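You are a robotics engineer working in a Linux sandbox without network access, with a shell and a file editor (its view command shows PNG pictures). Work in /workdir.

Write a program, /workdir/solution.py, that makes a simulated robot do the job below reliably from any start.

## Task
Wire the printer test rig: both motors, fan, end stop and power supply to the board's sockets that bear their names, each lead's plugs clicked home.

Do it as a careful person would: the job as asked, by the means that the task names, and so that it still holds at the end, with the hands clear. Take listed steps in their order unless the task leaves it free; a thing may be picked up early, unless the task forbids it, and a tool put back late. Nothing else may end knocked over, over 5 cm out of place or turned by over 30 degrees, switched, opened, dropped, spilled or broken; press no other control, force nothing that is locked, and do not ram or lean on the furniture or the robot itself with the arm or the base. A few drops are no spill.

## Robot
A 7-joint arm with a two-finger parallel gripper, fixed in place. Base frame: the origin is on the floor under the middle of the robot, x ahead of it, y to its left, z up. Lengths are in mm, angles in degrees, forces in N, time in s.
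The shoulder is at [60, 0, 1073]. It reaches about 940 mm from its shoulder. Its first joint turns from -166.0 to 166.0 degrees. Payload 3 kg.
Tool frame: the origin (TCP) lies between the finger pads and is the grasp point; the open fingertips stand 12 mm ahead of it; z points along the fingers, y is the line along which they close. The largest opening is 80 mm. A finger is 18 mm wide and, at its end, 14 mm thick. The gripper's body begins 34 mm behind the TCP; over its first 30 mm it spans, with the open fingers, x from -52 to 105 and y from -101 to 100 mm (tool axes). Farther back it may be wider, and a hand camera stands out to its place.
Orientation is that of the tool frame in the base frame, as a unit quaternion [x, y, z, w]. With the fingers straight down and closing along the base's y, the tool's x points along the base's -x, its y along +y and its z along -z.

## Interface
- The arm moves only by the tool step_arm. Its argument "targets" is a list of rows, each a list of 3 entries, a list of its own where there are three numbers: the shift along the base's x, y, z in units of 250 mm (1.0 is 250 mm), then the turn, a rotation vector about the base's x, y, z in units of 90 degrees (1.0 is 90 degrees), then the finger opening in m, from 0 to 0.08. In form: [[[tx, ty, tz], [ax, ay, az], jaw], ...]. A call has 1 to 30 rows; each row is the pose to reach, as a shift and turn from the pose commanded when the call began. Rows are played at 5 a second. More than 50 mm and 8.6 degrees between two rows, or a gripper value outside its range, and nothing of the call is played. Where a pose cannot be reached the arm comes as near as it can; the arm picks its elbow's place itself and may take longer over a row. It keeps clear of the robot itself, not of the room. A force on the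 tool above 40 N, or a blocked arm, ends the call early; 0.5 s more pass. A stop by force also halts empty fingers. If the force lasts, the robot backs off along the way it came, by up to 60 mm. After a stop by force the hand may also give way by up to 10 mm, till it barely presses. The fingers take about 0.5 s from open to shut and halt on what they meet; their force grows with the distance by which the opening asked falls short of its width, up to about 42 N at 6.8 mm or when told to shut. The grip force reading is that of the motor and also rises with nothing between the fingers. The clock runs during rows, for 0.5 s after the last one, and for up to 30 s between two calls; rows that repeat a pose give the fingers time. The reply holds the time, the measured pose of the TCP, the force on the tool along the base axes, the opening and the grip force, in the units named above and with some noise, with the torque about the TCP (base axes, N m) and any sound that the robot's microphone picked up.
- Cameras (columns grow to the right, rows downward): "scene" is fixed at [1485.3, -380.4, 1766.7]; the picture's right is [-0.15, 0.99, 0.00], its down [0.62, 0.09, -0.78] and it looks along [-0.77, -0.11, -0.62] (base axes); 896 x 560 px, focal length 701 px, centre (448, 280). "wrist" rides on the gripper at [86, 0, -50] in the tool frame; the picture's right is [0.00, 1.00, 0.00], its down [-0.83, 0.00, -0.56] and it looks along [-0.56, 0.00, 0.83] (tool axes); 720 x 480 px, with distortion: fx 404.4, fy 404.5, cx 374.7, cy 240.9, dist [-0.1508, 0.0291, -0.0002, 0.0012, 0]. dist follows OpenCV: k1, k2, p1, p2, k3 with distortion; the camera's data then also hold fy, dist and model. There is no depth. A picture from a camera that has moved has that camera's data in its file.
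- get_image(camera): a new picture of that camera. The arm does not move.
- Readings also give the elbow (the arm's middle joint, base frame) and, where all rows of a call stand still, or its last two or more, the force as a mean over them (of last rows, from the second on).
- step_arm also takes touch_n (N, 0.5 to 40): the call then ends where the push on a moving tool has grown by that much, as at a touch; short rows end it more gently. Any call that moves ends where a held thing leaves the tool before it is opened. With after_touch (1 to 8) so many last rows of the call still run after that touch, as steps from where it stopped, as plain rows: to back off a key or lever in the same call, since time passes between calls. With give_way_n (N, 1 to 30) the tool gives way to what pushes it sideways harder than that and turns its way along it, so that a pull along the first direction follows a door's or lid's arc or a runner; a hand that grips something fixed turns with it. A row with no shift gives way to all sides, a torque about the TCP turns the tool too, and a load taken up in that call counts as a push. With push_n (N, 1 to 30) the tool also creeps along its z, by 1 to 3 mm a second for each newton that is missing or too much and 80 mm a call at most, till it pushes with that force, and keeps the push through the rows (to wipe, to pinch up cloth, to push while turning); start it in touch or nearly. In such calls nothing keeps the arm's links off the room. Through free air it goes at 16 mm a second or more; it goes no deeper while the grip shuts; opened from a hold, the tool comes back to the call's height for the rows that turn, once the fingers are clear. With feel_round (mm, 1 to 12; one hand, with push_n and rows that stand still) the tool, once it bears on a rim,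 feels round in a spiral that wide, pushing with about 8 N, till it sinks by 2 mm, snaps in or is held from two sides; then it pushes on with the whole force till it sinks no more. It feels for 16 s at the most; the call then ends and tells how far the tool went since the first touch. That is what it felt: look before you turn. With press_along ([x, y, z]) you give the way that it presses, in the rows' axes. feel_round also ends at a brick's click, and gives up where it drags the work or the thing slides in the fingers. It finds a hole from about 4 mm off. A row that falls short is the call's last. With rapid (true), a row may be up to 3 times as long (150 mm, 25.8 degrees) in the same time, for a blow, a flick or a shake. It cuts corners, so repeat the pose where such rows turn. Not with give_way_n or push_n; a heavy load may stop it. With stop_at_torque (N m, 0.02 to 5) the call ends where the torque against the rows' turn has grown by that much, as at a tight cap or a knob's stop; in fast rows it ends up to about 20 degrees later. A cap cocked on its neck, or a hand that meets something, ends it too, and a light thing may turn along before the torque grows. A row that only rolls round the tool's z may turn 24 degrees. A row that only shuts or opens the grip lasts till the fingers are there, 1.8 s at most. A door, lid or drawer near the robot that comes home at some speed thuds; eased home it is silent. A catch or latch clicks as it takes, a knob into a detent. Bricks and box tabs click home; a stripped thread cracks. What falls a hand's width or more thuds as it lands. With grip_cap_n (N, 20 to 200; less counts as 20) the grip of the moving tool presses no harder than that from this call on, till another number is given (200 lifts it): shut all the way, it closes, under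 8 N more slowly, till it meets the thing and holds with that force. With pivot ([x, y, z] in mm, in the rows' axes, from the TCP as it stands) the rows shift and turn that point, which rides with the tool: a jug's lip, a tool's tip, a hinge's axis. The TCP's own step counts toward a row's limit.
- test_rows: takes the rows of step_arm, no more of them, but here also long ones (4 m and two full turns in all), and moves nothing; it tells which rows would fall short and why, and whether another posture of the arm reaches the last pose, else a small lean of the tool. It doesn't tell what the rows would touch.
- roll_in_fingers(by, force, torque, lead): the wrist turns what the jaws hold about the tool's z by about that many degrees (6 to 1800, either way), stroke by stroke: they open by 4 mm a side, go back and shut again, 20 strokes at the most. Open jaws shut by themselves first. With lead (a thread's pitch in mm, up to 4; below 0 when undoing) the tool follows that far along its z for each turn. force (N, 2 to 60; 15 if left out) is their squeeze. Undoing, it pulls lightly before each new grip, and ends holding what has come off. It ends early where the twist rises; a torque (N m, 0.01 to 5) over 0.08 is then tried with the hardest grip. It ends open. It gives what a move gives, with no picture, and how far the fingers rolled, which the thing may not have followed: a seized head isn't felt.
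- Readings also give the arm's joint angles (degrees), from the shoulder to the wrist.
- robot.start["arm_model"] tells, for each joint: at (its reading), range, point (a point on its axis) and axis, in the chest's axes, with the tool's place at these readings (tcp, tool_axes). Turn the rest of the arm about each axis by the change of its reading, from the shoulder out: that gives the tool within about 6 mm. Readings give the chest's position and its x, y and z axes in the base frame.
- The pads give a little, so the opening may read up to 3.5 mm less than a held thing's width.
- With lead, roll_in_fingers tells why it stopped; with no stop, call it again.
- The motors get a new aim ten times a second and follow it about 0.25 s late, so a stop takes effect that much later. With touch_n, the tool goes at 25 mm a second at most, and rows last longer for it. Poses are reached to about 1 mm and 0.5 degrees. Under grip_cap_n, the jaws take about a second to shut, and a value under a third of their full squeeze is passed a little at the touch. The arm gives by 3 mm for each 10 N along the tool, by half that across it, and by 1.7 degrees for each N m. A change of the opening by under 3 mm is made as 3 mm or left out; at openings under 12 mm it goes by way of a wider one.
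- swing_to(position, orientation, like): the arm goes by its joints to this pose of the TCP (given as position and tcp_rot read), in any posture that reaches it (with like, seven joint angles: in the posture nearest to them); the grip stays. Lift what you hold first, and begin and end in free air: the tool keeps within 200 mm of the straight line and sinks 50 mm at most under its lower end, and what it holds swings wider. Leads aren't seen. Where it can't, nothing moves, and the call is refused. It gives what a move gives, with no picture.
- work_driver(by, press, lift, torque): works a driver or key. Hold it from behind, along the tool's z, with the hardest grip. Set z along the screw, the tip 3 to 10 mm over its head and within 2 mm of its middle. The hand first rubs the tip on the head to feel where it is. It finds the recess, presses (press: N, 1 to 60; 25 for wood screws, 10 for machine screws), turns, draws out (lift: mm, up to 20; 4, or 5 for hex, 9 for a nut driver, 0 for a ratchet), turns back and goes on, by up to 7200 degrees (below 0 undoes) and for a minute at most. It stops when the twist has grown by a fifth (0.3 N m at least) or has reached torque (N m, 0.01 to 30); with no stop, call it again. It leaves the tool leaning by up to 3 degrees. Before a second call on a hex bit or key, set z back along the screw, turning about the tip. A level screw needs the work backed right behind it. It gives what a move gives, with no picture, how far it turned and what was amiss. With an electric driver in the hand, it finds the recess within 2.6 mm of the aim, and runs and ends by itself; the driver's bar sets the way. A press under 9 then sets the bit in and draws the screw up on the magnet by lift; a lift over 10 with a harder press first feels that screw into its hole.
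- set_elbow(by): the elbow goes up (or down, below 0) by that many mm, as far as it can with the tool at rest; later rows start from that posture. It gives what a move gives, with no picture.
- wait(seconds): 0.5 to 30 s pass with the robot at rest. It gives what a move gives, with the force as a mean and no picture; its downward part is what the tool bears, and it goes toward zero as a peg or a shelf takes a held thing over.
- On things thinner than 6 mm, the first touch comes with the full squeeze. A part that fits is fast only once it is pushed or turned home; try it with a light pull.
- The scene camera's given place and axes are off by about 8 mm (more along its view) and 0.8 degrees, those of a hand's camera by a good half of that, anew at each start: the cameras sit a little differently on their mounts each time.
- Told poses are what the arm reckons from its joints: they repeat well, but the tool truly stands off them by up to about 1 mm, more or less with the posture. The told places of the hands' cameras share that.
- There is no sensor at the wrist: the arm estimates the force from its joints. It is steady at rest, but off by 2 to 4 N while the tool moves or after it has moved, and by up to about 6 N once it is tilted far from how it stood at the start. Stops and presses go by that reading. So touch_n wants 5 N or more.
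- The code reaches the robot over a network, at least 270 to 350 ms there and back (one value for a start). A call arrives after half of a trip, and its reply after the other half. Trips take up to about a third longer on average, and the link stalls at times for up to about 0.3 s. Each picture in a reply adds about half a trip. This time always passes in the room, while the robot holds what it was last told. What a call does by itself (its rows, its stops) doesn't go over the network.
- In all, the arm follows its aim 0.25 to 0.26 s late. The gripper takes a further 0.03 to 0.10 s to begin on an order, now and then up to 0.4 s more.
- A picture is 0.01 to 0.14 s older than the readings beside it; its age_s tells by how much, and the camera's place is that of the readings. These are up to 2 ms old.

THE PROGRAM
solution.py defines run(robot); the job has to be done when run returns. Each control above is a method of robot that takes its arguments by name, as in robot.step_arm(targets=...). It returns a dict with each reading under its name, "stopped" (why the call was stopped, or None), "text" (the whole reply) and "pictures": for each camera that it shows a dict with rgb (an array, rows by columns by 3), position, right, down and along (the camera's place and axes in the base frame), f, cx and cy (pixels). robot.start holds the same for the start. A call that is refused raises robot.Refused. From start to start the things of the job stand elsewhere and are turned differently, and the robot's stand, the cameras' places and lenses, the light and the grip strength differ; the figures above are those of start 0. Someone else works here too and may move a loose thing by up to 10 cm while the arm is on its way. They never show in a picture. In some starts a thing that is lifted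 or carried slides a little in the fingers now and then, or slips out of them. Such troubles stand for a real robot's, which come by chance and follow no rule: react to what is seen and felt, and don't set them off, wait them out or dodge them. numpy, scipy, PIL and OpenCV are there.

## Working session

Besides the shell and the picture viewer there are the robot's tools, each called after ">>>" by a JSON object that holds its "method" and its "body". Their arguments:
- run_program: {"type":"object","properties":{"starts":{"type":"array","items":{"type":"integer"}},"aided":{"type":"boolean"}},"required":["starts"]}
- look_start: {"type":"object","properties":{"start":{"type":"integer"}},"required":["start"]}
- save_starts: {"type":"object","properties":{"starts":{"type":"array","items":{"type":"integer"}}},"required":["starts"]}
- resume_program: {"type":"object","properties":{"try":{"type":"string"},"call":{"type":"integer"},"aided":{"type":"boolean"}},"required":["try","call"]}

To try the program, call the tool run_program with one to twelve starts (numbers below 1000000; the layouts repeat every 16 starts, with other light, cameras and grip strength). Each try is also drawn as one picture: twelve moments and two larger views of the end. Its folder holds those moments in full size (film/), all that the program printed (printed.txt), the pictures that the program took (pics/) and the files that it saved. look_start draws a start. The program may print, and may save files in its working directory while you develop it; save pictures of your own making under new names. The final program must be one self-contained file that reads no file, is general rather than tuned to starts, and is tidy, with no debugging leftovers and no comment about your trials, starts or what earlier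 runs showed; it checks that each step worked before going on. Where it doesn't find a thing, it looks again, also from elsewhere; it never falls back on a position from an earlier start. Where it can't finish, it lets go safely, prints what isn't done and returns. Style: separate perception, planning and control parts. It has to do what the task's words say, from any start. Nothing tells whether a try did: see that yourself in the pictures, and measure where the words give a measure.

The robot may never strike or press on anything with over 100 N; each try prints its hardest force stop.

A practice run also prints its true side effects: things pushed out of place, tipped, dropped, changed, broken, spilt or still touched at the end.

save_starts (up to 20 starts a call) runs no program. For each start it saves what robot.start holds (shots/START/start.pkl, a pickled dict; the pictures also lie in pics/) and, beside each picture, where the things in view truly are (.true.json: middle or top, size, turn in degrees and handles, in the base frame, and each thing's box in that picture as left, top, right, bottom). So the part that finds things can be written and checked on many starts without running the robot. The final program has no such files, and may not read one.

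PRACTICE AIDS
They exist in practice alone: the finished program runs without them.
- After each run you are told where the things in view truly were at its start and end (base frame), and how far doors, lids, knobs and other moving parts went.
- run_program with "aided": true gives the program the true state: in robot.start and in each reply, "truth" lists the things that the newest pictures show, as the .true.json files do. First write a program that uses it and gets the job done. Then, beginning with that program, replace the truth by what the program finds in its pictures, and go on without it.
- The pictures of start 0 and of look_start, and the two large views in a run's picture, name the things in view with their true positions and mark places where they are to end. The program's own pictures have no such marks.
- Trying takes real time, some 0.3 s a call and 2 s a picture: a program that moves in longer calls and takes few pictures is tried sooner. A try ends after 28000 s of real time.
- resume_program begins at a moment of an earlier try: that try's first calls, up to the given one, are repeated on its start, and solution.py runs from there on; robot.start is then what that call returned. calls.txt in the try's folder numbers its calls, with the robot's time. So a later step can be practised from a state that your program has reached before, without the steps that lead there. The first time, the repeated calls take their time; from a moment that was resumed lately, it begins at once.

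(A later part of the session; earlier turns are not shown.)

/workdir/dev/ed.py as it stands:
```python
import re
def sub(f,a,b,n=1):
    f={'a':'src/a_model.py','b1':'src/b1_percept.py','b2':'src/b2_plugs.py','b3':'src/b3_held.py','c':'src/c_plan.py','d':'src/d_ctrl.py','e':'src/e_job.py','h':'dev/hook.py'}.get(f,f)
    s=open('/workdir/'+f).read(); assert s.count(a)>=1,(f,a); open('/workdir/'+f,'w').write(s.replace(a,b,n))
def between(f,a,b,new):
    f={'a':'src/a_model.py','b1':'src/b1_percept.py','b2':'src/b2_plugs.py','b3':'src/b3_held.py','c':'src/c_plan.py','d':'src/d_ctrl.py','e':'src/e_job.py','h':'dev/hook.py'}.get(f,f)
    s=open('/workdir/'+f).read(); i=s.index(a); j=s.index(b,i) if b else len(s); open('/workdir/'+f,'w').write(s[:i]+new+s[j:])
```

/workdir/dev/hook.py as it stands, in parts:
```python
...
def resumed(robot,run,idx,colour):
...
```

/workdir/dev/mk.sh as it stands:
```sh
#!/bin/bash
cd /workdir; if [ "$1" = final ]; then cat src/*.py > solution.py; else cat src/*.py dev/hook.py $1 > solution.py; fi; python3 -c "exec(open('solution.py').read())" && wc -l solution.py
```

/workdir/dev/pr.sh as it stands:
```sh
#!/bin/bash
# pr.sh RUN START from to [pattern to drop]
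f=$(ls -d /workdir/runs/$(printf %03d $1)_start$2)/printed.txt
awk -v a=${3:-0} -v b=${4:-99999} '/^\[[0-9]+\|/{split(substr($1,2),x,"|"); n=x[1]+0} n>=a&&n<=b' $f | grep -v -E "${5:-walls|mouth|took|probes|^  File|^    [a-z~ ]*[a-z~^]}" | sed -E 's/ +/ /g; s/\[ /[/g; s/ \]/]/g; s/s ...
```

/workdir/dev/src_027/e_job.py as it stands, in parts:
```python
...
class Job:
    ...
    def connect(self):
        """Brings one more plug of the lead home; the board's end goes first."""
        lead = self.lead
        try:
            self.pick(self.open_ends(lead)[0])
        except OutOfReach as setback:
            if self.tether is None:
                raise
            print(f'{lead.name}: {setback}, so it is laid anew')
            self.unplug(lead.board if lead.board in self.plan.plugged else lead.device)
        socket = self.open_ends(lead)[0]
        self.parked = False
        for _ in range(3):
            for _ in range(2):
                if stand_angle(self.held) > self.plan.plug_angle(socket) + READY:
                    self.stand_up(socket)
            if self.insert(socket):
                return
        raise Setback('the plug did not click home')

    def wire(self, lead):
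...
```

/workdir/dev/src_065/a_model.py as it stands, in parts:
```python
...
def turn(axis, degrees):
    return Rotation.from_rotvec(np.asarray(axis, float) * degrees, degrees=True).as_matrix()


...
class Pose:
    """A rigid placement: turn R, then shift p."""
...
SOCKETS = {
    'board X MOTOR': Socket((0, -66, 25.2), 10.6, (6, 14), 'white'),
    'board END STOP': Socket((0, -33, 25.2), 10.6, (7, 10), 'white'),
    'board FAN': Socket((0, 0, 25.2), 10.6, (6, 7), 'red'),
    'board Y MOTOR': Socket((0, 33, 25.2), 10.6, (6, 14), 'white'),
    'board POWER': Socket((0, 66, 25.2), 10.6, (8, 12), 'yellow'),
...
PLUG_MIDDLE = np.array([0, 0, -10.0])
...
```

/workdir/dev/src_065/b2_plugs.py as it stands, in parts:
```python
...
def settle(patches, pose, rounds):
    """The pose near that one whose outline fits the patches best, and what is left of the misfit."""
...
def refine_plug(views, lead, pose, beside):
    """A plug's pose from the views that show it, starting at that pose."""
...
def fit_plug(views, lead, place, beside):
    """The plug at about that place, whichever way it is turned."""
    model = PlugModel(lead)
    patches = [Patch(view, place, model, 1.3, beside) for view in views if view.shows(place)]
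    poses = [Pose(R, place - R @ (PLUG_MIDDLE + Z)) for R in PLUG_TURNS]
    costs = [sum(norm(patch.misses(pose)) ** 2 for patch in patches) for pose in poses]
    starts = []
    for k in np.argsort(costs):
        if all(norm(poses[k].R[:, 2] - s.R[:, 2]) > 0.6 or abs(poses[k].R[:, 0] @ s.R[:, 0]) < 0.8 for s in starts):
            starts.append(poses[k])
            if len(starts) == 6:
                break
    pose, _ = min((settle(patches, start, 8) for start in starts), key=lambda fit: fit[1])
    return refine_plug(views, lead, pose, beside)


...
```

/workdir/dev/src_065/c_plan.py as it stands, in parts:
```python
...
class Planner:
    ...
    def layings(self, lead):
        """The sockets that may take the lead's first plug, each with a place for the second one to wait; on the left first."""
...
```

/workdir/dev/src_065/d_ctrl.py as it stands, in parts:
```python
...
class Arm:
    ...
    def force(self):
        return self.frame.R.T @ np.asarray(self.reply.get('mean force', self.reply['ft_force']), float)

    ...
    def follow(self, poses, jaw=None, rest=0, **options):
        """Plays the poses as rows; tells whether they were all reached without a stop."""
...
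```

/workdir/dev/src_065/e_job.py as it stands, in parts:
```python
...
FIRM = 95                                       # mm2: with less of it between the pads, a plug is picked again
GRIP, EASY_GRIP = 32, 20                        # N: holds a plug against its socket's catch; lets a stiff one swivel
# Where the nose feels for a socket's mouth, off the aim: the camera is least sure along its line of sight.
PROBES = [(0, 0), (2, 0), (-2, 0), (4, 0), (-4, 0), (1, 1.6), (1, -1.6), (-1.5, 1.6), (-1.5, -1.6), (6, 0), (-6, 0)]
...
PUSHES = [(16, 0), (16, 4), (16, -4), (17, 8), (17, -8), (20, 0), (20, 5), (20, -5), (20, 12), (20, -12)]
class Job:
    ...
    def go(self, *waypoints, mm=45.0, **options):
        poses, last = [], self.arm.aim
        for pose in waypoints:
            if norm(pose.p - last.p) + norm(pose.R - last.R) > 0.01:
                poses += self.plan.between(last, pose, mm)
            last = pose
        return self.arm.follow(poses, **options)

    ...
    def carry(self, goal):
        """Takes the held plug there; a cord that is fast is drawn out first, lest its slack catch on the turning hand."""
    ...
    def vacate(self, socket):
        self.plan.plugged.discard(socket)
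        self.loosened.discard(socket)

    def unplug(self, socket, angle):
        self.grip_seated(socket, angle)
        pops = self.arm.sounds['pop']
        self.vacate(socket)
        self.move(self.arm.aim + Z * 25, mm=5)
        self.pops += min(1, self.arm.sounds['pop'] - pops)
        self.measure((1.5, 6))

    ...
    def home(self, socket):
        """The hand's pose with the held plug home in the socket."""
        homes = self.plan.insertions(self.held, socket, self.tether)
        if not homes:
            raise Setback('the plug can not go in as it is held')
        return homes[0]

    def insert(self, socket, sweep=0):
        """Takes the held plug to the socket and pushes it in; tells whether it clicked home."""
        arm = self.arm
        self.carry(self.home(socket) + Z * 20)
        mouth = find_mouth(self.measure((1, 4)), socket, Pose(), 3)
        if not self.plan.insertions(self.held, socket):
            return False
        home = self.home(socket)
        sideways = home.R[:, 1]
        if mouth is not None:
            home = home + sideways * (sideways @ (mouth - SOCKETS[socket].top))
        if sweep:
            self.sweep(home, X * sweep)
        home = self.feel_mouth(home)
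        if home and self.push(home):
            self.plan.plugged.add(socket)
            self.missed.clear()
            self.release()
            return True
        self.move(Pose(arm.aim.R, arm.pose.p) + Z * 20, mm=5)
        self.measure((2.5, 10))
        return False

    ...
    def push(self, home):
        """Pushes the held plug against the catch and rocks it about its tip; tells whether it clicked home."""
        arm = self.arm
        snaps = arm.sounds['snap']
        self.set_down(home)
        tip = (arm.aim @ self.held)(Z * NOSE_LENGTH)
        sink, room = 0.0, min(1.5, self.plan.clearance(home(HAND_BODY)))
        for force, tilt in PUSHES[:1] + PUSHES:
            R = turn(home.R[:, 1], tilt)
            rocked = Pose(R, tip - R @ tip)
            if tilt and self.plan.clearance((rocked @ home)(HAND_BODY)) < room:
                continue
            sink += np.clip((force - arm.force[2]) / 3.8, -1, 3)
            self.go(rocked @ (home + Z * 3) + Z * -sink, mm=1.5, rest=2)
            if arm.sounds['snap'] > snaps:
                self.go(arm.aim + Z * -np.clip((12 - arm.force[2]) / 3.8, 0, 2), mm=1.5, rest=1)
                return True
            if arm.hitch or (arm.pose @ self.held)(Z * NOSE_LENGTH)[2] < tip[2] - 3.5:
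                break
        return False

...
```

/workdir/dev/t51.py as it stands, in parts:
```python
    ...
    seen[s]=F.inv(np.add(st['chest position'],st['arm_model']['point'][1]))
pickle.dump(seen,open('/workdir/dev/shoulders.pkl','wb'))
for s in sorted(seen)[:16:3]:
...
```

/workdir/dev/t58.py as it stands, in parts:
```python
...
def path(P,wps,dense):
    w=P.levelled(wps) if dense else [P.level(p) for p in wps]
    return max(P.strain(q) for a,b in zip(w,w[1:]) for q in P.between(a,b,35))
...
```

```bash
cd /workdir; cat src/a_model.py; dev/pr.sh 65 348 1 400 | cut -c1-200 | sed -n 75,190p
```

```text
"""Wire the printer test rig: five leads, each from a socket of the board to the part of that name.

The plugs lie flat and the sockets face up.  So each plug is picked from above, stood up between the
finger pads by drawing its nose along an upright face of the rig, measured in the hand and pushed home
till it is heard to click.  At the end the hand camera checks that all the sockets are still filled.

Lengths are in mm and angles in degrees.  Once the rig is found, everything is in the rig's frame: the
origin on the bench under the board's middle socket, x towards the motors, y along the row, z up.
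"""
import itertools
import re
from collections import Counter, namedtuple

import cv2
import numpy as np
from scipy.optimize import least_squares
from scipy.spatial.transform import Rotation

# ======================================================================================================
# Geometry
# ======================================================================================================

X, Y, Z = np.eye(3)
norm = np.linalg.norm


def turn(axis, degrees):
    return Rotation.from_rotvec(np.asarray(axis, float) * degrees, degrees=True).as_matrix()


def turn_vector(matrix):
    return Rotation.from_matrix(matrix).as_rotvec(degrees=True)


def heading(v):
    return np.degrees(np.arctan2(v[1], v[0]))


def wrap(angle, middle=0.0):
    return (angle - middle + 180) % 360 - 180 + middle


class Pose:
    """A rigid placement: turn R, then shift p."""

    def __init__(self, R=np.eye(3), p=(0, 0, 0)):
        self.R, self.p = np.asarray(R, float), np.asarray(p, float)

    @staticmethod
    def of(six):
        return Pose(turn(six[3:6], 1), six[:3])

    def __call__(self, points):
        return np.asarray(points, float) @ self.R.T + self.p

    def __matmul__(self, other):
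        return Pose(self.R @ other.R, self(other.p))

    def __add__(self, shift):
        return Pose(self.R, self.p + shift)

    @property
    def inv(self):
        return Pose(self.R.T, -self.R.T @ self.p)


DOWN = np.diag([-1.0, 1.0, -1.0])


def hand_turn(yaw, lean=0.0, roll=0.0):
    """Fingers down; a positive lean tips the hand over to its camera's side."""
    return turn(Z, yaw) @ turn(Y, -lean) @ turn(X, roll) @ DOWN


def hand_angles(R):
    yaw, pitch, roll = Rotation.from_matrix(R @ DOWN).as_euler('ZYX', degrees=True)
    return np.array([yaw, -pitch, roll])


def box(x0, x1, y0, y1, z0, z1):
    return np.array([[x0, y0, z0], [x1, y1, z1]], float)


def corners(block):
    return np.array(list(itertools.product(*block.T)))


def skin(block, step):
    """Points all over the surface of a box."""
    axes = [np.linspace(lo, hi, int(np.ceil((hi - lo) / step)) + 1) for lo, hi in block.T]
    grid = np.stack(np.meshgrid(*axes), -1).reshape(-1, 3)
    return grid[((grid == block[0]) | (grid == block[1])).any(1)]


def box_distance(points, block):
    """Signed distance of points from a box."""
    d = np.maximum(block[0] - points, points - block[1])
    return norm(np.maximum(d, 0), axis=-1) + np.minimum(d.max(-1), 0)


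# ======================================================================================================
# What the things are like
# ======================================================================================================

Socket = namedtuple('Socket', 'top height mouth colour')
Lead = namedtuple('Lead', 'name colour nose board device')

SOCKETS = {
    'board X MOTOR': Socket((0, -66, 25.2), 10.6, (6, 14), 'white'),
    'board END STOP': Socket((0, -33, 25.2), 10.6, (7, 10), 'white'),
    'board FAN': Socket((0, 0, 25.2), 10.6, (6, 7), 'red'),
    'board Y MOTOR': Socket((0, 33, 25.2), 10.6, (6, 14), 'white'),
    'board POWER': Socket((0, 66, 25.2), 10.6, (8, 12), 'yellow'),
    'END STOP': Socket((-0.8, -128, 24), 13, (7, 10), 'white'),
    'FAN': Socket((63.2, -104, 24), 15, (6, 7), 'red'),
    'Y MOTOR': Socket((83, -38, 60), 9, (6, 14), 'white'),
    'X MOTOR': Socket((83, 42, 60), 9, (6, 14), 'white'),
    'POWER SUPPLY': Socket((19.2, 133, 50), 9, (8, 12), 'yellow'),
}
# In the order of the task; the Y motor comes first, as the X motor's cord bows over its socket.
LEADS = [
    Lead('Y motor lead', 'green', (13, 5), 'board Y MOTOR', 'Y MOTOR'),
    Lead('X motor lead', 'blue', (13, 5), 'board X MOTOR', 'X MOTOR'),
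    Lead('fan lead', 'red', (6, 5), 'board FAN', 'FAN'),
    Lead('end stop lead', 'white', (9, 6), 'board END STOP', 'END STOP'),
    Lead('power lead', 'yellow', (11, 7), 'board POWER', 'POWER SUPPLY'),
]
CORD_LENGTH, CORD_THICKNESS = 240, 3.5

PARTS = {
    'plate': box(-37.5, 132.5, -170, 170, 0, 9),
    'board': box(-35, 40, -85, 85, 0, 14.6),
    'heat sinks': box(22, 36, -76, 76, 0, 22),
    'switch board': box(-10, 10, -161, -110, 0, 11),
    'switch': box(-7, 12, -161, -146, 0, 19),
    'fan': box(79, 120, -146, -105, 0, 19),
    'right motor': box(72, 117, -59, -17, 0, 51),
    'left motor': box(72, 117, 21, 63, 0, 51),
    'supply': box(-5, 123, 102, 164, 0, 41),
}
PARTS.update({name: box(s.top[0] - 8, s.top[0] + 8, s.top[1] - 9.5, s.top[1] + 9.5, 0, s.top[2])
              for name, s in SOCKETS.items()})
LABELS = [box(-27, -14, -157, -101, 0, 9.2), box(-27, -14, 102, 164, 0, 9.2), box(55, 69, -150, -117, 0, 9.2),
          box(54, 68, -67, -9, 0, 9.2), box(54, 68, 13, 71, 0, 9.2)]
BENCH = box(-2000, 2000, -2000, 2000, -100, 0)
BEHIND_RIG = [box(189, 500, -200, -25, 0, 25), box(180, 500, -25, 420, 0, 40), box(180, 500, -25, 75, 0, 100)]
WORK_AREA = [box(-200, 190, -750, 550, -8, 130), box(-200, 270, -750, -200, -8, 130)]

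# A plug's frame: the origin in the body's front face, x across its width, z along the nose.
PLUG_BODY = box(-8, 8, -5.5, 5.5, -20, 0)
PLUG_RELIEF = box(-3, 3, -3, 3, -26, -20)
PLUG_MIDDLE = np.array([0, 0, -10.0])
NOSE_LENGTH = 7


def nose_box(lead):
    w, t = lead.nose
    return box(-w / 2, w / 2, -t / 2, t / 2, 0, NOSE_LENGTH)


def seated(socket, flip=1):
    """The pose of a plug that is home in that socket."""
    return Pose(np.array([[0, flip, 0], [flip, 0, 0], [0, 0, -1]]), SOCKETS[socket].top)


# The arm: the lengths between its joints, the angle that the forearm's offset makes, the last joint's middle.
UPPER_ARM, FOREARM, WRIST_OFFSET, HAND_LENGTH = 326.6, 392.8, 88, 207
FOREARM_OFFSET, TWIST_MIDDLE = 12.1, -45

# The hand, in the tool frame.
PAD = box(-9, 9, 0, 14, -11, 12)
HAND_BLOCKS = [box(-19, 19, -101, 101, -100, -35), box(-52, -19, -18, 18, -88, -50),
               box(-45, 48, -45, 45, -200, -110)]
CAMERA_OUTLINE = np.array([[103, -56], [115, -76], [94, -90], [30, -103], [77, -71], [103, -56]], float)
CAMERA_AT, CAMERA_ALONG = np.array([86, 0, -50.0]), np.array([-0.56, 0, 0.83])


def stand_angle(held):
    """By how much the nose of a plug with that pose in the tool frame points off the fingers, camera-wards."""
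    return np.degrees(np.arctan2(held.R[0, 2], held.R[2, 2]))


def held_across(held):
    """Whether the pads hold a plug with that pose in the tool frame across its width (0) or its thickness (1)."""
    return int(np.argmax(abs(held.R[1, :2])))


def pad_patch(held):
    """Middle and area of the patch where the pads cover a plug with that pose in the tool frame."""
    x, z = np.meshgrid(np.arange(-8.5, 9), np.arange(-10.5, 12))
    patch = np.c_[x.ravel(), np.zeros(x.size), z.ravel()]
    patch = patch[box_distance(held.inv(patch + [0, held(PLUG_MIDDLE)[1], 0]), PLUG_BODY) <= 0]
    return (patch.mean(0) if len(patch) else np.zeros(3)), len(patch)


def finger_blocks(opening):
    blocks = []
    for block in (PAD, box(-9, 9, 0, 20, -18, -11), box(-10, 10, 0, 26, -35, -18)):
        near = block + [0, opening / 2, 0]
        blocks += [near, np.sort(near * [1, -1, 1], axis=0)]
    return blocks
[250|512] insert red board FAN
 #55 held [-11.1 9.6] 2 sc 0.65 w 15 exp [-9. 9.9] 5 true [-12.1 8.3] [6, 2]
 push 5.3/7 4.4/11 3.5/11 3.0/14 1.4/9 -0.3/12 -0.4/12 True grip 29.4
[266|539] pick red FAN
 #58 plug [76.7 135.2 49.2] dir 103 dip 14 roll 9 sc 0.92 err [-1.1 -0.7 -0.4] 3
 grasp [-76.8 -0. 0.] [77.4 132.4 56.3] open 31 w 16.0 cost 2.1 others 86
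 #60 held [4.3 6.6] 73 sc 0.75 w 15 exp [2.5 7.7] 75 true [4.3 6.4] [73, 107]
[279|560] stand_up red FAN
 wall ([63.0, -94.0, 24.0], 42, 6.0, 14)
 swing 1/5/8/29 2/7/11/29 5/7/11/29 9/4/8/29 12/4/7/29 14/4/8/29
 #61 held [-1.2 8.4] 27 sc 0.76@27 0.75@26 w 15 exp [-0.3 8.] 19 true [-2.1 8.2] [25, 25]
[291|583] insert red FAN
 #62 held [0. 7.8] 27 sc 0.54 w 15 exp [-1.2 8.4] 27 true [-2.7 8.6] [27, 25]
 push 5.7/7 4.5/11 4.0/12 3.7/13 3.2/11 0.6/12 0.5/12 True grip 28.5
[308|619] pick yellow board POWER
 #65 none; truth [array([-21.7, -200.7, 5.5]), array([-30.7, -247.7, 5.5])]
 #68 plug [-21.2 -201.2 4.8] dir 173 dip -5 roll 8 sc 0.69 err [0.5 -0.5 -0.7] 6
 #68 plug [-29.9 -248.3 4.4] dir 170 dip -2 roll 5 sc 0.67 err [0.8 -0.5 -1.1] 2
 grasp [-7.4 -0. 0.] [-18.3 -201.6 13.] open 31 w 16.0 cost 3.0 others 57
 grasp [-9.7 -0. 0.] [-27. -248.8 13.] open 30 w 16.0 cost 2.0 others 149
 #70 held [4.5 6.5] 92 sc 0.80 w 15 exp [2.8 9.1] 90 true [3.3 6.6] [93, 87]
[327|648] put_down yellow 
 #71 hanging [-15.4 -22.3 0.]
[337|675] pick white board END STOP
 #74 plug [109. -304.8 7.2] dir -171 dip 2 roll 5 sc 0.90 err [-1.3 -0.3 1.7] 2
 #74 plug [115.5 -352.3 7.1] dir -172 dip 1 roll 1 sc 0.89 err [-1.8 -0.7 1.6] 1
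 grasp [8.5 -0. 0.] [112. -304.4 13.6] open 30 w 16.0 cost 1.7 others 125
 grasp [8.2 -0. 0.] [118.5 -351.8 13.4] open 28 w 16.0 cost 1.5 others 45
 #76 held [2.4 6.3] 90 sc 0.66 w 15 exp [2.3 6.1] 88 true [-0.1 7.2] [89, 91]
[350|699] stand_up white board END STOP
 wall ([-1.0, -118.0, 24.0], 42, 4.7, 20)
 #77 hanging [15.3 -9.5 0.]
 swing 3/3/6/29 3/6/12/29 3/9/17/29 10/3/7/16 14/2/2/16 17/2/2/17 20/1/4/17
 #78 held [-4.8 8.8] 26 sc 0.48@26 0.30@90 0.54@25 0.42@26 0.30@90 w 15 exp [-3.4 7.3] 11 true [-6.8 9.6] [25, 9]
[365|729] stand_up white board END STOP
 wall ([-1.0, -118.0, 24.0], 21, 5.7, 4)
 swing 3/3/3/29 4/3/4/29
 #79 held [-5.9 8.6] 17 sc 0.41@17 0.42@18 0.42@18 0.30@50 0.30@90 w 15 exp [-6.4 8.6] 11 true [-7.8 9.] [17, 17]
 #80 hanging [-1.8 -5.6 0.]
[374|758] insert white board END STOP
 #81 held [-5.4 8.7] 23 sc 0.46@23 0.45@24 0.35@67 0.30@90 w 15 exp [-5.9 8.6] 17 true [-8.8 10.] [23, 13]
 push 5.0/8 4.6/15 4.5/15 3.6/13 3.3/14 2.9/13 2.8/10 0.5/22 -0.0/15 -0.0/17 -3.2/14 False grip 29.2
 #82 held [-5. 2.7] 16 sc 0.76 w 16 exp [-5.4 8.7] 23 true [-6.3 2.2] [22, 0]
[392|792] insert white board END STOP
 #83 held [-5. 2.7] 16 sc 0.73 w 16 exp [-5. 2.7] 16 true [-6.4 3.2] [22, 10]
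 [410] [-5.7 -32.4 38.7] F [-7.5 2.4 10.8] w 15.6 28.9 STOP6 the force on the tool pas
 push 5.1/7 3.5/12 3.1/16 3.0/12 2.9/20 2.1/13 3.5/26 2.6/11 1.9/17 3.3/32 1.2/14 2.8/11 False grip 28.9
 #84 held [-4.2 1.4] 11 sc 0.57 w 16 exp [-5. 2.7] 16 true [-5.5 1.2] [25, 17]
```

```bash
cd /workdir; cat > /tmp/e1.py <<'EOF'
import sys; sys.path.insert(0,'/workdir/dev')
from ed import *
sub('e',"""GRIP, EASY_GRIP = 32, 20                        # N: holds a plug against its socket's catch; lets a stiff one swivel
""","""GRIP, EASY_GRIP, FULL_GRIP = 32, 20, 200        # N: carries a plug; lets a stiff one swivel; holds it against the catch
""")
sub('e',"""        self.carry(self.home(socket) + Z * 20)
        mouth =""","""        self.carry(self.home(socket) + Z * 20)
        arm.follow([], rest=2, grip_cap_n=FULL_GRIP)
        mouth =""")
sub('e',"""            sink += np.clip((force - arm.force[2]) / 3.8, -1, 3)
            self.go(rocked @ (home + Z * 3) + Z * -sink, mm=1.5, rest=2)
            if arm.sounds['snap'] > snaps:
""","""            for _ in range(2):
                sink += np.clip((force - arm.force[2]) / 3.8, -1, 3)
                self.go(rocked @ (home + Z * 3) + Z * -sink, mm=1.5, rest=2)
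                if arm.sounds['snap'] > snaps or arm.hitch or arm.force[2] > force - 1.5:
                    break
            if arm.sounds['snap'] > snaps:
""")
sub('e',"for force, tilt in PUSHES[:1] + PUSHES:","for force, tilt in PUSHES[:1] + PUSHES:")
sub('b2',"""    pose, _ = min((settle(patches, start, 8) for start in starts), key=lambda fit: fit[1])
    return refine_plug(views, lead, pose, beside)
""","""    best = min((settle(patches, start, 8) for start in starts), key=lambda fit: fit[1])
    R = turn(Z, 180) @ best[0].R
    pose, _ = min(best, settle(patches, Pose(R, best[0](PLUG_MIDDLE) - R @ PLUG_MIDDLE), 8), key=lambda fit: fit[1])
    return refine_plug(views, lead, pose, beside)
""")
sub('e',"""                self.vacate(socket)
                pulled.append(lead)
""","""                self.vacate(socket)
                self.places[lead] = np.array(SOCKETS[socket].top)
                pulled.append(lead)
""")
EOF
python3 /tmp/e1.py; cat > dev/x18.py <<'EOF'
def _run(robot):
    job=resumed(robot,'065_start348',79,'white'); job.places[job.lead]=np.array([0,-200,0.]); job.layings[job.lead]=1
    print(job.insert('board END STOP'))
EOF
dev/mk.sh dev/x18.py; grep -n "insert white" runs/065_start348/calls.log | head -3 | cut -c1-150; sed -n 370,376p runs/065_start348/calls.txt | cut -c1-150; cd dev; python3 t63.py
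```

```text
2168 solution.py
294:375 insert white board END STOP 758.9 2  [ -8.4 -32.   62. ] [ 0.4 17.6 -0.4] F [ 0.3 -0.5 -0.3] 15.2 29.0 [-74. -11.  86. 148.  23.  17.  -9.] | 
295:377 insert white board END STOP 764.8 9  [ -7.3 -32.3  47.9] [ 0.3 23.9 -0.4] F [-2.8  1.2 13.3] 15.2 28.8 [-91.  -8. 104. 151.  22.   4.  -8.] | 
296:378 insert white board END STOP 767.0 7  [ -7.1 -32.1  46.1] [ 0.3 23.5 -0.4] F [-6.9  0.6 13.1] 15.2 29.2 [-93.  -8. 106. 151.  22.   4.  -8.] | 
370 740.5 s step_arm
371 740.8 s get_image
372 750.9 s step_arm
373 751.2 s get_image
374 757.7 s step_arm
375 758.9 s step_arm
376 759.3 s get_image
052_start128 g218/239 g304/203 b203/241 b280/206 r-1/189 rNone/20 rNone/0 rNone/40 r569/150 r746/126 r469/125 y262/225 w150/240 w61/199 y307/202 b511/155 b515/158 b525/158 b522/156 b305/162
052_start129 g196/238 g319/201 b189/238 b306/198 r43/189 r-1/189 yNone/216 w233/198 y206/202
052_start130 g211/241 g300/203 b153/239 b289/204 r332/199 y251/232 w159/242 w309/191 y293/202
052_start131 g203/241 g308/200 b181/241 b282/201 bNone/148 b535/127 r285/190 y244/229 w215/202 y292/205
052_start132 g217/237 g283/205 b145/232 b274/193 r313/194 y231/240 w193/202 y285/202
052_start133 g218/238 g295/206 b183/236 b239/203 r301/194 y240/242 w203/200 y301/207
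052_start134 g220/235 g275/210 b147/240 b238/202 r307/200 y218/230 w154/205 y289/202
052_start135 g222/238 g294/208 b182/236 b267/206 b454/148 r309/200 y249/236 w144/244 w297/196 y306/204Traceback (most recent call last):
  File "/workdir/dev/t63.py", line 8, in <module>
    i=int(m[1]); e=L[i]; steps=re.findall(r'\[\d+\|\d+\] \w+ (\w+)',txt[:m.start()]); col=steps[-1]
                                                                                          ~~~~~^^^^
IndexError: list index out of range
```

>>> {"method": "resume_program", "body": {"try": "065_start348", "call": 374, "aided": true}}

```text
start 348: the program ran to its end; ended at 799 s after 24 calls; force stops 0; side effects: none; picture: runs/066_start348/film.png
truly, at the start (base frame, mm): green motor lead middle [592.0, 453.0, 883.0]; green plug middle [517.0, 468.0, 885.0], turned -84.0 degrees; green plug middle [522.0, 421.0, 885.0], turned -84.0 degrees; red fan lead middle [669.0, 309.0, 883.0]; red plug middle [616.0, 364.0, 885.0], turned -118.0 degrees; red plug middle [594.0, 321.0, 885.0], turned -118.0 degrees; yellow power lead middle [608.0, -143.0, 883.0]; yellow plug middle [540.0, -106.0, 885.0], turned -101.0 degrees; yellow plug middle [531.0, -153.0, 885.0], turned -101.0 degrees; white switch lead middle [748.0, -223.0, 883.0]; white plug middle [672.0, -210.0, 885.0], turned -82.0 degrees; white plug middle [679.0, -257.0, 885.0], turned -82.0 degrees; blue motor lead middle [750.0, -308.0, 883.0]; blue plug middle [674.0, -300.0, 885.0], turned -78.0 degrees; blue plug middle [684.0, -347.0, 885.0], turned -78.0 degrees
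truly, at the end (base frame, mm): green motor lead middle [633.0, 88.0, 942.0]; green plug middle [647.0, 57.0, 950.0], turned -90.0 degrees; green plug middle [564.0, 128.0, 915.0], turned -91.0 degrees; red fan lead middle [619.0, 57.0, 951.0]; red plug middle [627.0, -9.0, 914.0], turned -90.0 degrees; red plug middle [563.0, 96.0, 915.0], turned -91.0 degrees; yellow power lead middle [604.0, 438.0, 884.0]; yellow plug middle [545.0, 355.0, 887.0], turned -37.0 degrees; yellow plug middle [700.0, 411.0, 885.0], turned 56.0 degrees; white switch lead middle [608.0, 18.0, 917.0]; white plug middle [564.0, 62.0, 915.0], turned -90.0 degrees; white plug middle [621.0, -92.0, 889.0], turned 94.0 degrees; blue motor lead middle [614.0, 75.0, 957.0]; blue plug middle [646.0, 137.0, 950.0], turned -90.0 degrees; blue plug middle [563.0, 29.0, 915.0], turned 90.0 degrees; frame corner screw middle [770.0, -28.0, 902.0], turned to 0.0 degrees (shut 0.0, open 1440.0)
truly, parts that move: frame corner screw turns from 0 (shut) to 1440 (open) degrees: 0 at the start, 0 to 0 on the way, 0 at the end
                                                                                                                                                                                                                                                                                                                                                                                                                                                                                                                                                                                                                                                                                                                                                                                                                                                                                                                                                                                                                                                                                                                                                                                                                                                                                                                                        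                                                                                                                                                                                                                                                                                                                                                                                                                                                                                                                                                                                                                                                                                                                                                                                                                                                                                                                                                                                                                                                                                                                                                                                                                                                          .
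```

```bash
cd /workdir; cut -c1-220 runs/066_start348/printed.txt | head -30; cut -c1-170 runs/066_start348/calls.log
```

```text
[0|758] insert white board END STOP
   #0 held [-5.8  8.7] 22 sc 0.40@22 0.43@-9 0.43@37 0.30@90 w 15 exp [-5.9  8.6] 17 true [-8.6  9.1] [23, 11]
   mouth [-0.2 -0.2  0. ]
   probes [4.5, 5.1, 6.4] -> [0. 0.] hand [ 0.  21.9 -0.3]
   push 6.3/15 6.2/14 5.9/17 5.9/16 5.5/9 5.3/17 4.8/16 3.5/9 3.5/17 2.8/9 -0.4/7 -1.0/7 True grip 29.6
True
cpu 3 
                                                                                                                                                                                                                            
1 insert white board END STOP 760.0 3  [ -8.4 -32.2  61.3] [-0.  17.1 -0.7] F [1.7 0.2 0.2] 15.2 29.2 [-75. -11.  86. 148.  23.  18.  -8.] | 
2 insert white board END STOP 761.5 3  [ -8.4 -32.4  61.3] [-0.  17.1 -0.7] F [1.7 0.  0.6] 15.2 28.9 [-75. -11.  86. 148.  23.  18.  -8.] | 
4 insert white board END STOP 767.4 9  [ -9.1 -32.1  45.7] [-0.1 21.6 -0.6] F [-3.9  0.1 10. ] 15.2 28.7 [-89.  -9. 101. 150.  22.   8.  -8.] | 
5 insert white board END STOP 769.6 7  [ -6.8 -31.9  46.3] [ 0.1 21.7 -0.6] F [-4.9 -0.1 10. ] 15.2 29.1 [-91.  -9. 103. 150.  22.   8.  -8.] | 
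6 insert white board END STOP 772.0 8  [ -9.1 -32.2  47.6] [-0.  22.  -0.5] F [-3.6  0.2 16. ] 15.2 29.1 [-88.  -8. 100. 151.  21.   7.  -7.] | 
7 insert white board END STOP 774.2 7  [ -8.1 -32.5  47.5] [-0.  21.9 -0.5] F [-3.2 -0.3 15.3] 15.2 29.0 [-89.  -8. 101. 150.  21.   7.  -6.] | 
8 insert white board END STOP 775.7 3  [ -7.9 -32.5  47.4] [-0.1 21.9 -0.4] F [-1.9 -0.2 14.4] 15.2 29.1 [-89.  -8. 101. 150.  21.   7.  -6.] | 
9 insert white board END STOP 777.1 3  [ -7.  -32.5  47. ] [-0.  22.  -0.5] F [-2.6 -1.2 17.4] 15.2 28.9 [-90.  -8. 102. 150.  21.   7.  -7.] | 
10 insert white board END STOP 778.5 3  [ -6.8 -32.5  47. ] [-0.1 22.  -0.6] F [-1.  -0.9 16.2] 15.2 28.8 [-90.  -8. 102. 150.  21.   7.  -7.] | 
11 insert white board END STOP 780.2 4  [ -5.4 -32.5  47.2] [-0.  18.2 -0.5] F [ 3.3 -0.5  8.5] 15.2 29.0 [-90.  -9. 101. 148.  20.  13.  -6.] | 
12 insert white board END STOP 781.8 4  [ -5.1 -32.5  47. ] [-0.  18.2 -0.5] F [ 0.3 -1.6 16.8] 15.2 28.7 [-90.  -9. 102. 148.  20.  13.  -6.] | 
13 insert white board END STOP 783.6 5  [ -7.1 -32.1  45.2] [-0.1 26.5 -0.7] F [ 3.9 -0.8 15.8] 15.2 28.7 [-98.  -8. 111. 152.  24.  -1.  -8.] | 
14 insert white board END STOP 785.7 6  [ -3.7 -32.2  45.6] [ 0.2 14.2 -0.4] F [3.1 1.2 9. ] 15.2 29.2 [-93. -10. 103. 145.  20.  19.  -7.] | 
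15 insert white board END STOP 787.3 4  [ -3.6 -32.2  45.6] [ 0.3 14.2 -0.3] F [-1.5  0.4 17.3] 15.2 28.9 [-93. -10. 104. 145.  20.  19.  -7.] | 
16 insert white board END STOP 789.5 7  [ -9.2 -32.3  42.5] [ 0.2 30.1 -0.4] F [7.4 0.7 9.1] 15.2 28.9 [-115.   -6.  130.  154.   27.   -8.  -12.] | 
17 insert white board END STOP 791.1 4  [-10.2 -32.   39.2] [ 0.1 30.3 -0.7] F [ 6.8 -0.7  6.8] 15.2 29.2 [-118.   -7.  133.  154.   26.   -9.  -11.] | heard: snap
18 insert white board END STOP 792.4 2  [-10.2 -32.4  38.7] [ 0.2 30.3 -0.6] F [5.6 0.  6.6] 15.2 29.6 [-120.   -6.  134.  154.   25.   -9.  -10.] | 
19 insert white board END STOP 793.4 1  [-10.  -32.4  38.9] [ 0.3 29.8 -0.7] F [ 5.4  1.2 -4.2] 15.2 28.3 [-117.   -7.  132.  154.   26.   -8.  -11.] | 
20 insert white board END STOP 795.2 2  [-10.  -32.3  38.9] [ 0.2 29.7 -0.6] F [ 0.9  0.2 -0.9] 19.1 0.1 [-117.   -7.  131.  154.   26.   -8.  -11.] | 
21 insert white board END STOP 796.6 3  [-23.6 -32.3  60.5] [ 0.2 29.8 -0.6] F [ 0.7  1.5 -0.7] 19.1 0.1 [-69.  -8.  87. 155.  42.  -3. -23.] | 
22 insert white board END STOP 798.2 3  [-23.3 -31.9 150.7] [ 0.5 25.8 -0.9] F [ 1.   0.7 -1.3] 19.1 0.0 [-49. -30.  61. 150.  46.  27. -24.] | 
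```

```bash
cd /workdir; for d in runs/065_* runs/052_*; do echo -n "$d: "; grep -h "push" $d/printed.txt | sed 's/.*grip //' | tr '\n' ' '; echo; done; grep -n "grip_cap_n" src/*.py
```

```text
runs/065_start145: 23.5 23.7 23.4 23.8 24.1 24.2 24.1 24.3 24.1 24.3 23.9 23.4 23.7 24.2 
runs/065_start300: 40.1 39.8 40.0 39.5 40.2 40.1 40.3 39.3 39.9 39.7 
runs/065_start305: 31.1 30.9 30.4 31.4 30.6 31.2 31.0 31.2 30.9 31.2 31.0 31.3 31.0 
runs/065_start338: 29.4 28.9 28.6 29.5 29.0 28.5 28.4 28.6 28.7 29.2 
runs/065_start340: 39.2 31.5 39.2 26.5 38.8 32.7 30.2 38.7 29.1 29.8 30.6 
runs/065_start348: 28.9 28.9 29.4 28.8 29.4 28.5 29.2 28.9 29.2 29.2 28.8 28.7 29.0 
runs/065_start351: 30.3 30.0 30.1 29.8 29.8 29.7 29.8 30.2 30.0 30.2 
runs/065_start376: 29.1 29.4 28.7 29.4 29.2 28.9 29.3 29.0 29.2 29.3 
runs/052_start128: 35.4 35.2 34.4 34.8 34.9 34.7 34.8 35.2 34.7 34.6 34.7 35.4 35.0 35.9 34.4 34.7 34.7 34.6 35.2 35.1 35.1 34.8 
runs/052_start129: 32.9 33.1 32.9 33.4 32.8 32.5 33.0 32.6 33.5 33.2 33.3 33.2 32.7 33.7 
runs/052_start130: 40.1 40.3 40.4 40.2 39.5 40.2 40.1 39.8 39.6 28.6 
runs/052_start131: 41.7 42.1 42.0 25.9 25.6 42.2 42.1 42.6 41.9 42.4 43.0 26.2 25.9 
runs/052_start132: 37.7 38.1 38.5 37.9 37.7 38.1 38.4 31.5 29.1 28.8 
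runs/052_start133: 29.6 28.8 29.0 29.5 29.4 28.8 28.8 29.4 28.7 28.4 29.7 
runs/052_start134: 27.8 27.6 27.9 28.1 27.8 28.0 28.3 27.2 28.0 27.9 
runs/052_start135: 36.3 36.6 36.6 31.6 36.0 35.6 30.7 35.7 36.1 
src/e_job.py:318:        if not self.arm.follow([], jaw=0, rest=1, grip_cap_n=GRIP):
src/e_job.py:443:            self.move(swing.pose(step, 3) + Y * -give, mm=4, rest=1, grip_cap_n=grip)
src/e_job.py:448:        self.move(clear, clear + Z * 20, mm=10, grip_cap_n=GRIP)
src/e_job.py:463:        arm.follow([], rest=2, grip_cap_n=FULL_GRIP)
```

```bash
cd /workdir; dev/pr.sh 65 348 1 400 | cut -c1-200 | sed -n 116,200p
```

```text
 push 5.0/8 4.6/15 4.5/15 3.6/13 3.3/14 2.9/13 2.8/10 0.5/22 -0.0/15 -0.0/17 -3.2/14 False grip 29.2
 #82 held [-5. 2.7] 16 sc 0.76 w 16 exp [-5.4 8.7] 23 true [-6.3 2.2] [22, 0]
[392|792] insert white board END STOP
 #83 held [-5. 2.7] 16 sc 0.73 w 16 exp [-5. 2.7] 16 true [-6.4 3.2] [22, 10]
 [410] [-5.7 -32.4 38.7] F [-7.5 2.4 10.8] w 15.6 28.9 STOP6 the force on the tool pas
 push 5.1/7 3.5/12 3.1/16 3.0/12 2.9/20 2.1/13 3.5/26 2.6/11 1.9/17 3.3/32 1.2/14 2.8/11 False grip 28.9
 #84 held [-4.2 1.4] 11 sc 0.57 w 16 exp [-5. 2.7] 16 true [-5.5 1.2] [25, 17]
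```

```bash
cd /workdir; sed -n '/^\[392|792\]/,$p' runs/065_start348/printed.txt | cut -c1-170 | grep -v "^ *\.$" | head -150
```

```text
[392|792] insert white board END STOP
   #83 held [-5.   2.7] 16 sc 0.73 w 16 exp [-5.   2.7] 16 true [-6.4  3.2] [22, 10]
   mouth [-0.1 -0.1  0. ]
   probes [5.5, 5.0, 6.2] -> [ 1. -0.] hand [ 0.  16.5 -0.3]
     [410] [ -5.7 -32.4  38.7] F [-7.5  2.4 10.8] w 15.6 28.9 stopped in row 6: the force on the tool passed its limit at 42 N (the  
   push 5.1/7 3.5/12 3.1/16 3.0/12 2.9/20 2.1/13 3.5/26 2.6/11 1.9/17 3.3/32 1.2/14 2.8/11 False grip 28.9
   #84 held [-4.2  1.4] 11 sc 0.57 w 16 exp [-5.   2.7] 16 true [-5.5  1.2] [25, 17]
[412|831] insert white board END STOP
   #85 held [-4.   1.3] 11 sc 0.75 w 16 exp [-4.2  1.4] 11 true [-5.2  0.6] [17, 5]
   mouth [-0.7 -0.1  0. ]
   probes [5.1, 5.4, 6.1] -> [ 1. -0.] hand [-0.  10.8 -0.3]
     [430] [ -2.6 -33.   39.8] F [-6.4 -1.2  6.5] w 15.6 29.2 stopped in row 7: the force on the tool passed its limit at 46 N (the  
   push 5.2/10 4.2/12 4.0/14 3.6/14 3.4/22 3.1/13 4.4/27 3.5/13 3.3/16 3.9/28 3.0/15 5.2/6 False grip 29.2
   #86 held [-3.1 -0.2] 17 sc 0.55 w 16 exp [-4.   1.3] 11 true [-4.4  0. ] [26, 18]
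end stop lead: the plug did not click home
[433|872] put_down white 
   #87 hanging [-13.3   6.3   0. ]
[443|897] pick white board END STOP
   #90 plug [  -3.2 -348.6   13.1] dir 173 dip 25 roll 67 sc 0.85 err [-1.3 -0.4  0.4] 52
   #90 plug [ 113.4 -379.     8.7] dir 180 dip -18 roll 3 sc 0.76 err [-1.  -0.4  3.2] 18
   grasp [63.2 -0.  24. ] [   3.6 -351.    24.6] open 34 w 16.0 cost 19.4 others 426
   grasp [ -0. -20.   0.] [ 119.1 -379.    15.6] open 29 w 16.0 cost 2.2 others 101
   took w 15.2 f 29.0 off [ 1.   0.6 -0.4]
   #92 held [4.2 8.5] 90 sc 0.30 w 15 exp [4.2 8.5] 90 true [ 2.3 10.6] [70, 70]
[456|918] stand_up white board END STOP
   wall ([-1.0, -118.0, 24.0], 42, 6.0, 20)
   #93 hanging [ 13.7 -80.2   0. ]
   swing 2/4/5/29 4/5/6/29 8/3/5/29 11/2/4/29 13/2/4/30 15/2/4/29 17/3/6/29 20/2/5/29
   #94 held [-3.  13.1] -1 sc 0.44@-1 0.30@90 0.45@-1 0.38@37 0.30@90 w 15 exp [-3.6 10.8] 11 true [-6.2 13.6] [-1, 35]
   #95 hanging [-11.6  54.1   0. ]
[475|966] insert white board END STOP
   #96 held [-3.  13.1] -1 sc 0.30@-1 0.30@10 0.30@50 0.30@90 w 15 exp [-3.  13.1] -1 true [-6.5 12.9] [-2, 0]
   mouth None
   probes [7.0, 6.3, 5.4] -> [-2. -0.] hand [ 0.2 -1.4 -0.1]
   push 5.5/8 4.8/10 3.0/11 2.4/14 1.7/11 1.5/18 -0.2/10 -0.3/18 -0.7/19 False grip 29.2
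   #97 held [-3.1 10.4] 4 sc 0.38@4 0.39@4 0.30@50 0.30@90 w 15 exp [-3.  13.1] -1 true [-5.7 10.3] [-16, 4]
[491|996] insert white board END STOP
   #98 held [-3.1 10.4] 4 sc 0.30@4 0.30@10 0.33@66 0.30@90 w 15 exp [-3.1 10.4] 4 true [-5.1 10. ] [3, 5]
   mouth None
   probes [4.8, 5.5, 6.3] -> [0. 0.] hand [ 0.2  3.7 -0.1]
   push 4.5/6 3.2/9 2.7/13 2.3/14 1.5/14 1.6/18 0.4/13 0.3/17 -0.2/20 -0.9/15 False grip 28.8
   #99 held [-3.1 10.4] 4 sc 0.30@4 0.37@18 0.39@26 0.30@90 w 15 exp [-3.1 10.4] 4 true [-5.4  7.1] [0, 18]
[509|1037] insert white board END STOP
   #100 held [-2.4  7. ] 18 sc 0.45@18 0.44@18 0.38@38 0.30@90 w 15 exp [-3.1 10.4] 4 true [-5.8  6.7] [-10, 18]
   mouth None
   probes [5.6, 5.7, 4.5] -> [-2. -0.] hand [ 0.2 17.5 -0.1]
   push 4.4/8 3.4/12 2.3/13 2.4/12 1.4/12 1.4/16 0.4/18 0.3/14 0.1/18 -0.7/23 False grip 28.7
   #101 held [-2.4  7. ] 18 sc 0.30@18 0.30@10 0.30@50 0.30@90 w 15 exp [-2.4  7. ] 18 true [-4.5  4.7] [18, 28]
end stop lead: the plug did not click home
[528|1080] put_down white 
   #102 hanging [-40.  19.   0.]
[538|1105] pick white board END STOP
   posture [-122.   33.  125.  114.  -27.   87.   10.] -> [-13. -16.   0. 116.  -0.  80. -13.]
   #105 plug [  34.6 -356.7    6.8] dir -111 dip 0 roll 2 sc 0.79 err [-1.   0.4  1.3] 179
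   #105 plug [ -37.2 -367.1   10.7] dir -109 dip -9 roll 66 sc 0.77 err [-1.2  0.1  1.2] 9
   grasp [68.7 -0.   0. ] [  35.7 -353.9   13.1] open 29 w 16.0 cost 1.5 others 310
   grasp [ 71.3 -10.   -8. ] [ -36.9 -362.6   18.1] open 28 w 11.0 cost 32.4 others 497
   took w 15.2 f 28.7 off [ 0.4 -0.1  0.4]
   #107 held [3.8 6.8] 90 sc 0.73 w 15 exp [3.1 7.3] 89 true [4.2 6.6] [90, 90]
[553|1135] stand_up white board END STOP
   wall ([-1.0, -118.0, 24.0], 42, 6.0, 20)
   #108 hanging [-12.   47.1   0. ]
   swing 1/5/8/29 1/9/15/29 7/4/7/16 10/3/7/16 13/3/6/16 16/2/4/16 19/1/3/16 20/2/3/16
   #109 held [-4.5 12. ] 31 sc 0.47@31 0.30@90 0.46@31 0.48@31 0.30@90 w 15 exp [-2.8  8.6] 11 true [-5.4 11.8] [10, 24]
[569|1164] stand_up white board END STOP
   wall ([-1.0, -118.0, 24.0], 27, 6.0, 6)
   swing 3/3/6/28 6/2/5/29
   #110 held [-4.6 10.7] -1 sc 0.43@-1 0.49@21 w 15 exp [-7.2 11.8] 11 true [-7.5 11.5] [6, 28]
   #111 hanging [30.2 57.1  0. ]
[578|1191] insert white board END STOP
   #112 held [-4.4 10.4] 5 sc 0.54 w 15 exp [-4.6 10.7] -1 true [-7.3 11.2] [-8, 6]
   mouth [ 0.2 -0.   0. ]
   probes [8.4, 8.4, 7.1] -> [-2. -0.] hand [ 0.4  4.5 -0.2]
   push 7.0/10 7.0/13 6.8/15 5.5/14 4.9/11 4.7/13 3.8/11 1.0/9 1.0/11 True grip 29.0
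     [596] [ -7.6 -32.1 161.2] F [-0.6  0.8 -0.3] w 20.3 0.1  pop
[596|1222] check white 
[596|1222] shed white 
   state Y MOTOR hidden
   took w 15.2 f 29.1 off [-0.6 -0.   0.6]
   state board END STOP empty
   took w 0.0 f 20.6 off [0.2 0.2 0. ]
end stop lead: it has come out of board END STOP
[621|1273] pick white board END STOP
   #118 none; truth [array([ 17.9, -38.5,  34. ]), array([ 30.3, -31.6,  31.7])]
   #121 none; truth [array([ 17.9, -38.5,  34. ]), array([ 30.3, -31.6,  31.7])]
   #124 none; truth [array([ 17.9, -38.5,  34. ]), array([ 30.3, -31.6,  31.7])]
   #127 none; truth [array([ 17.9, -38.5,  34. ]), array([ 30.3, -31.6,  31.7])]
   #130 none; truth [array([ 17.9, -38.5,  34. ]), array([ 30.3, -31.6,  31.7])]
   #133 none; truth [array([ 17.9, -38.5,  34. ]), array([ 30.3, -31.6,  31.7])]
   #136 none; truth [array([ 17.9, -38.5,  34. ]), array([ 30.3, -31.6,  31.7])]
   #139 none; truth [array([ 17.9, -38.5,  34. ]), array([ 30.3, -31.6,  31.7])]
end stop lead: no loose plug was found
[673|1359] draw_clear white 
   #142 none; truth [array([ 17.9, -38.5,  34. ]), array([ 30.3, -31.6,  31.7])]
[679|1365] pinch_cord white 
   #148 none; truth [array([ 17.9, -38.5,  34. ]), array([ 30.3, -31.6,  31.7])]
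   pinch 0 364 None
end stop lead: the cord can not be pinched where it lies
[695|1402] pick white board END STOP
   #151 none; truth [array([ 17.9, -38.5,  34. ]), array([ 30.3, -31.6,  31.7])]
   #154 none; truth [array([ 17.9, -38.5,  34. ]), array([ 30.3, -31.6,  31.7])]
   #157 none; truth [array([ 17.9, -38.5,  34. ]), array([ 30.3, -31.6,  31.7])]
   #160 none; truth [array([ 17.9, -38.5,  34. ]), array([ 30.3, -31.6,  31.7])]
   #163 none; truth [array([ 17.9, -38.5,  34. ]), array([ 30.3, -31.6,  31.7])]
   #166 none; truth [array([ 17.9, -38.5,  34. ]), array([ 30.3, -31.6,  31.7])]
   #169 none; truth [array([ 17.9, -38.5,  34. ]), array([ 30.3, -31.6,  31.7])]
   #172 none; truth [array([ 17.9, -38.5,  34. ]), array([ 30.3, -31.6,  31.7])]
end stop lead: no loose plug was found
[747|1484] draw_clear white 
   #175 none; truth [array([ 17.9, -38.5,  34. ]), array([ 30.3, -31.6,  31.7])]
[753|1492] pinch_cord white 
   #181 none; truth [array([ 17.9, -38.5,  34. ]), array([ 30.3, -31.6,  31.7])]
   pinch 0 371 None
end stop lead: the cord can not be pinched where it lies
[769|1527] pick white board END STOP
   #184 none; truth [array([ 17.9, -38.5,  34. ]), array([ 30.3, -31.6,  31.7])]
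   #187 none; truth [array([ 17.9, -38.5,  34. ]), array([ 30.3, -31.6,  31.7])]
   #190 none; truth [array([ 17.9, -38.5,  34. ]), array([ 30.3, -31.6,  31.7])]
   #193 none; truth [array([ 17.9, -38.5,  34. ]), array([ 30.3, -31.6,  31.7])]
   #196 none; truth [array([ 17.9, -38.5,  34. ]), array([ 30.3, -31.6,  31.7])]
   #199 none; truth [array([ 17.9, -38.5,  34. ]), array([ 30.3, -31.6,  31.7])]
   #202 none; truth [array([ 17.9, -38.5,  34. ]), array([ 30.3, -31.6,  31.7])]
   #205 none; truth [array([ 17.9, -38.5,  34. ]), array([ 30.3, -31.6,  31.7])]
end stop lead: no loose plug was found
[821|1608] draw_clear white 
   #208 none; truth [array([ 17.9, -38.5,  34. ]), array([ 30.3, -31.6,  31.7])]
[827|1615] pinch_cord white 
   #214 none; truth [array([ 17.9, -38.5,  34. ]), array([ 30.3, -31.6,  31.7])]
   pinch 0 363 None
end stop lead: the cord can not be pinched where it lies
[843|1649] pick white board END STOP
   #217 none; truth [array([ 17.9, -38.5,  34. ]), array([ 30.3, -31.6,  31.7])]
   #220 none; truth [array([ 17.9, -38.5,  34. ]), array([ 30.3, -31.6,  31.7])]
   #223 none; truth [array([ 17.9, -38.5,  34. ]), array([ 30.3, -31.6,  31.7])]
   #226 none; truth [array([ 17.9, -38.5,  34. ]), array([ 30.3, -31.6,  31.7])]
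   #229 none; truth [array([ 17.9, -38.5,  34. ]), array([ 30.3, -31.6,  31.7])]
   #232 none; truth [array([ 17.9, -38.5,  34. ]), array([ 30.3, -31.6,  31.7])]
   #235 none; truth [array([ 17.9, -38.5,  34. ]), array([ 30.3, -31.6,  31.7])]
   #238 none; truth [array([ 17.9, -38.5,  34. ]), array([ 30.3, -31.6,  31.7])]
end stop lead: no loose plug was found
[895|1739] draw_clear white 
   #241 none; truth [array([ 17.9, -38.5,  34. ]), array([ 30.3, -31.6,  31.7])]
[901|1745] pinch_cord white 
   #247 none; truth [array([ 17.9, -38.5,  34. ]), array([ 30.3, -31.6,  31.7])]
   pinch 0 375 None
end stop lead: the cord can not be pinched where it lies
[917|1780] pick white board END STOP
   #250 none; truth [array([ 17.9, -38.5,  34. ]), array([ 30.3, -31.6,  31.7])]
   #253 none; truth [array([ 17.9, -38.5,  34. ]), array([ 30.3, -31.6,  31.7])]
   #256 none; truth [array([ 17.9, -38.5,  34. ]), array([ 30.3, -31.6,  31.7])]
```

```bash
cd /workdir/dev; cat sh.py; python3 sh.py 065.348 3 0.7 81 94 96 98 100 112
```

```text
# sh.py run cols scale idx...   (h = all held overlays, p = all plug overlays)
from lib import *
L=load(sys.argv[1]); cols=int(sys.argv[2]); sc=float(sys.argv[3]); ims=[]
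for a in sys.argv[4:]:
    if a=='h':
        for i,e in enumerate(L):
            if 'held' in e: c,ex,p,d,s=e['held']; ims.append(overlay(vw(e),LEAD[c],Pose(*e['tool'])@Pose(*p),25,int(300*sc),f'{i} {s:.2f} {stand_angle(Pose(*p)):.0f}'))
    elif a=='p':
        for i,e in enumerate(L):
            for c,p,s in e.get('plugs',[]): ims.append(overlay(vw(L[i-1]),LEAD[c],Pose(*p),40,int(300*sc),f'{i} {s:.2f}'))
    else:
        e=L[int(a)]; v=vw(e); im=bgr(v)
        if e['cam']=='scene':
            c=v.project(np.array([30,0,30.])).astype(int); im=cv2.resize(cv2.getRectSubPix(im,(360,240),(float(c[0]),float(c[1]))),(720,480),interpolation=cv2.INTER_CUBIC)
        im=cv2.resize(im,None,fx=sc,fy=sc,interpolation=cv2.INTER_AREA if sc<1 else cv2.INTER_CUBIC); cv2.putText(im,f"{a} {e['step']}",(3,14),0,.5,(0,255,255)); ims.append(im)
sheet(ims,cols,'/workdir/v/a.png')
```

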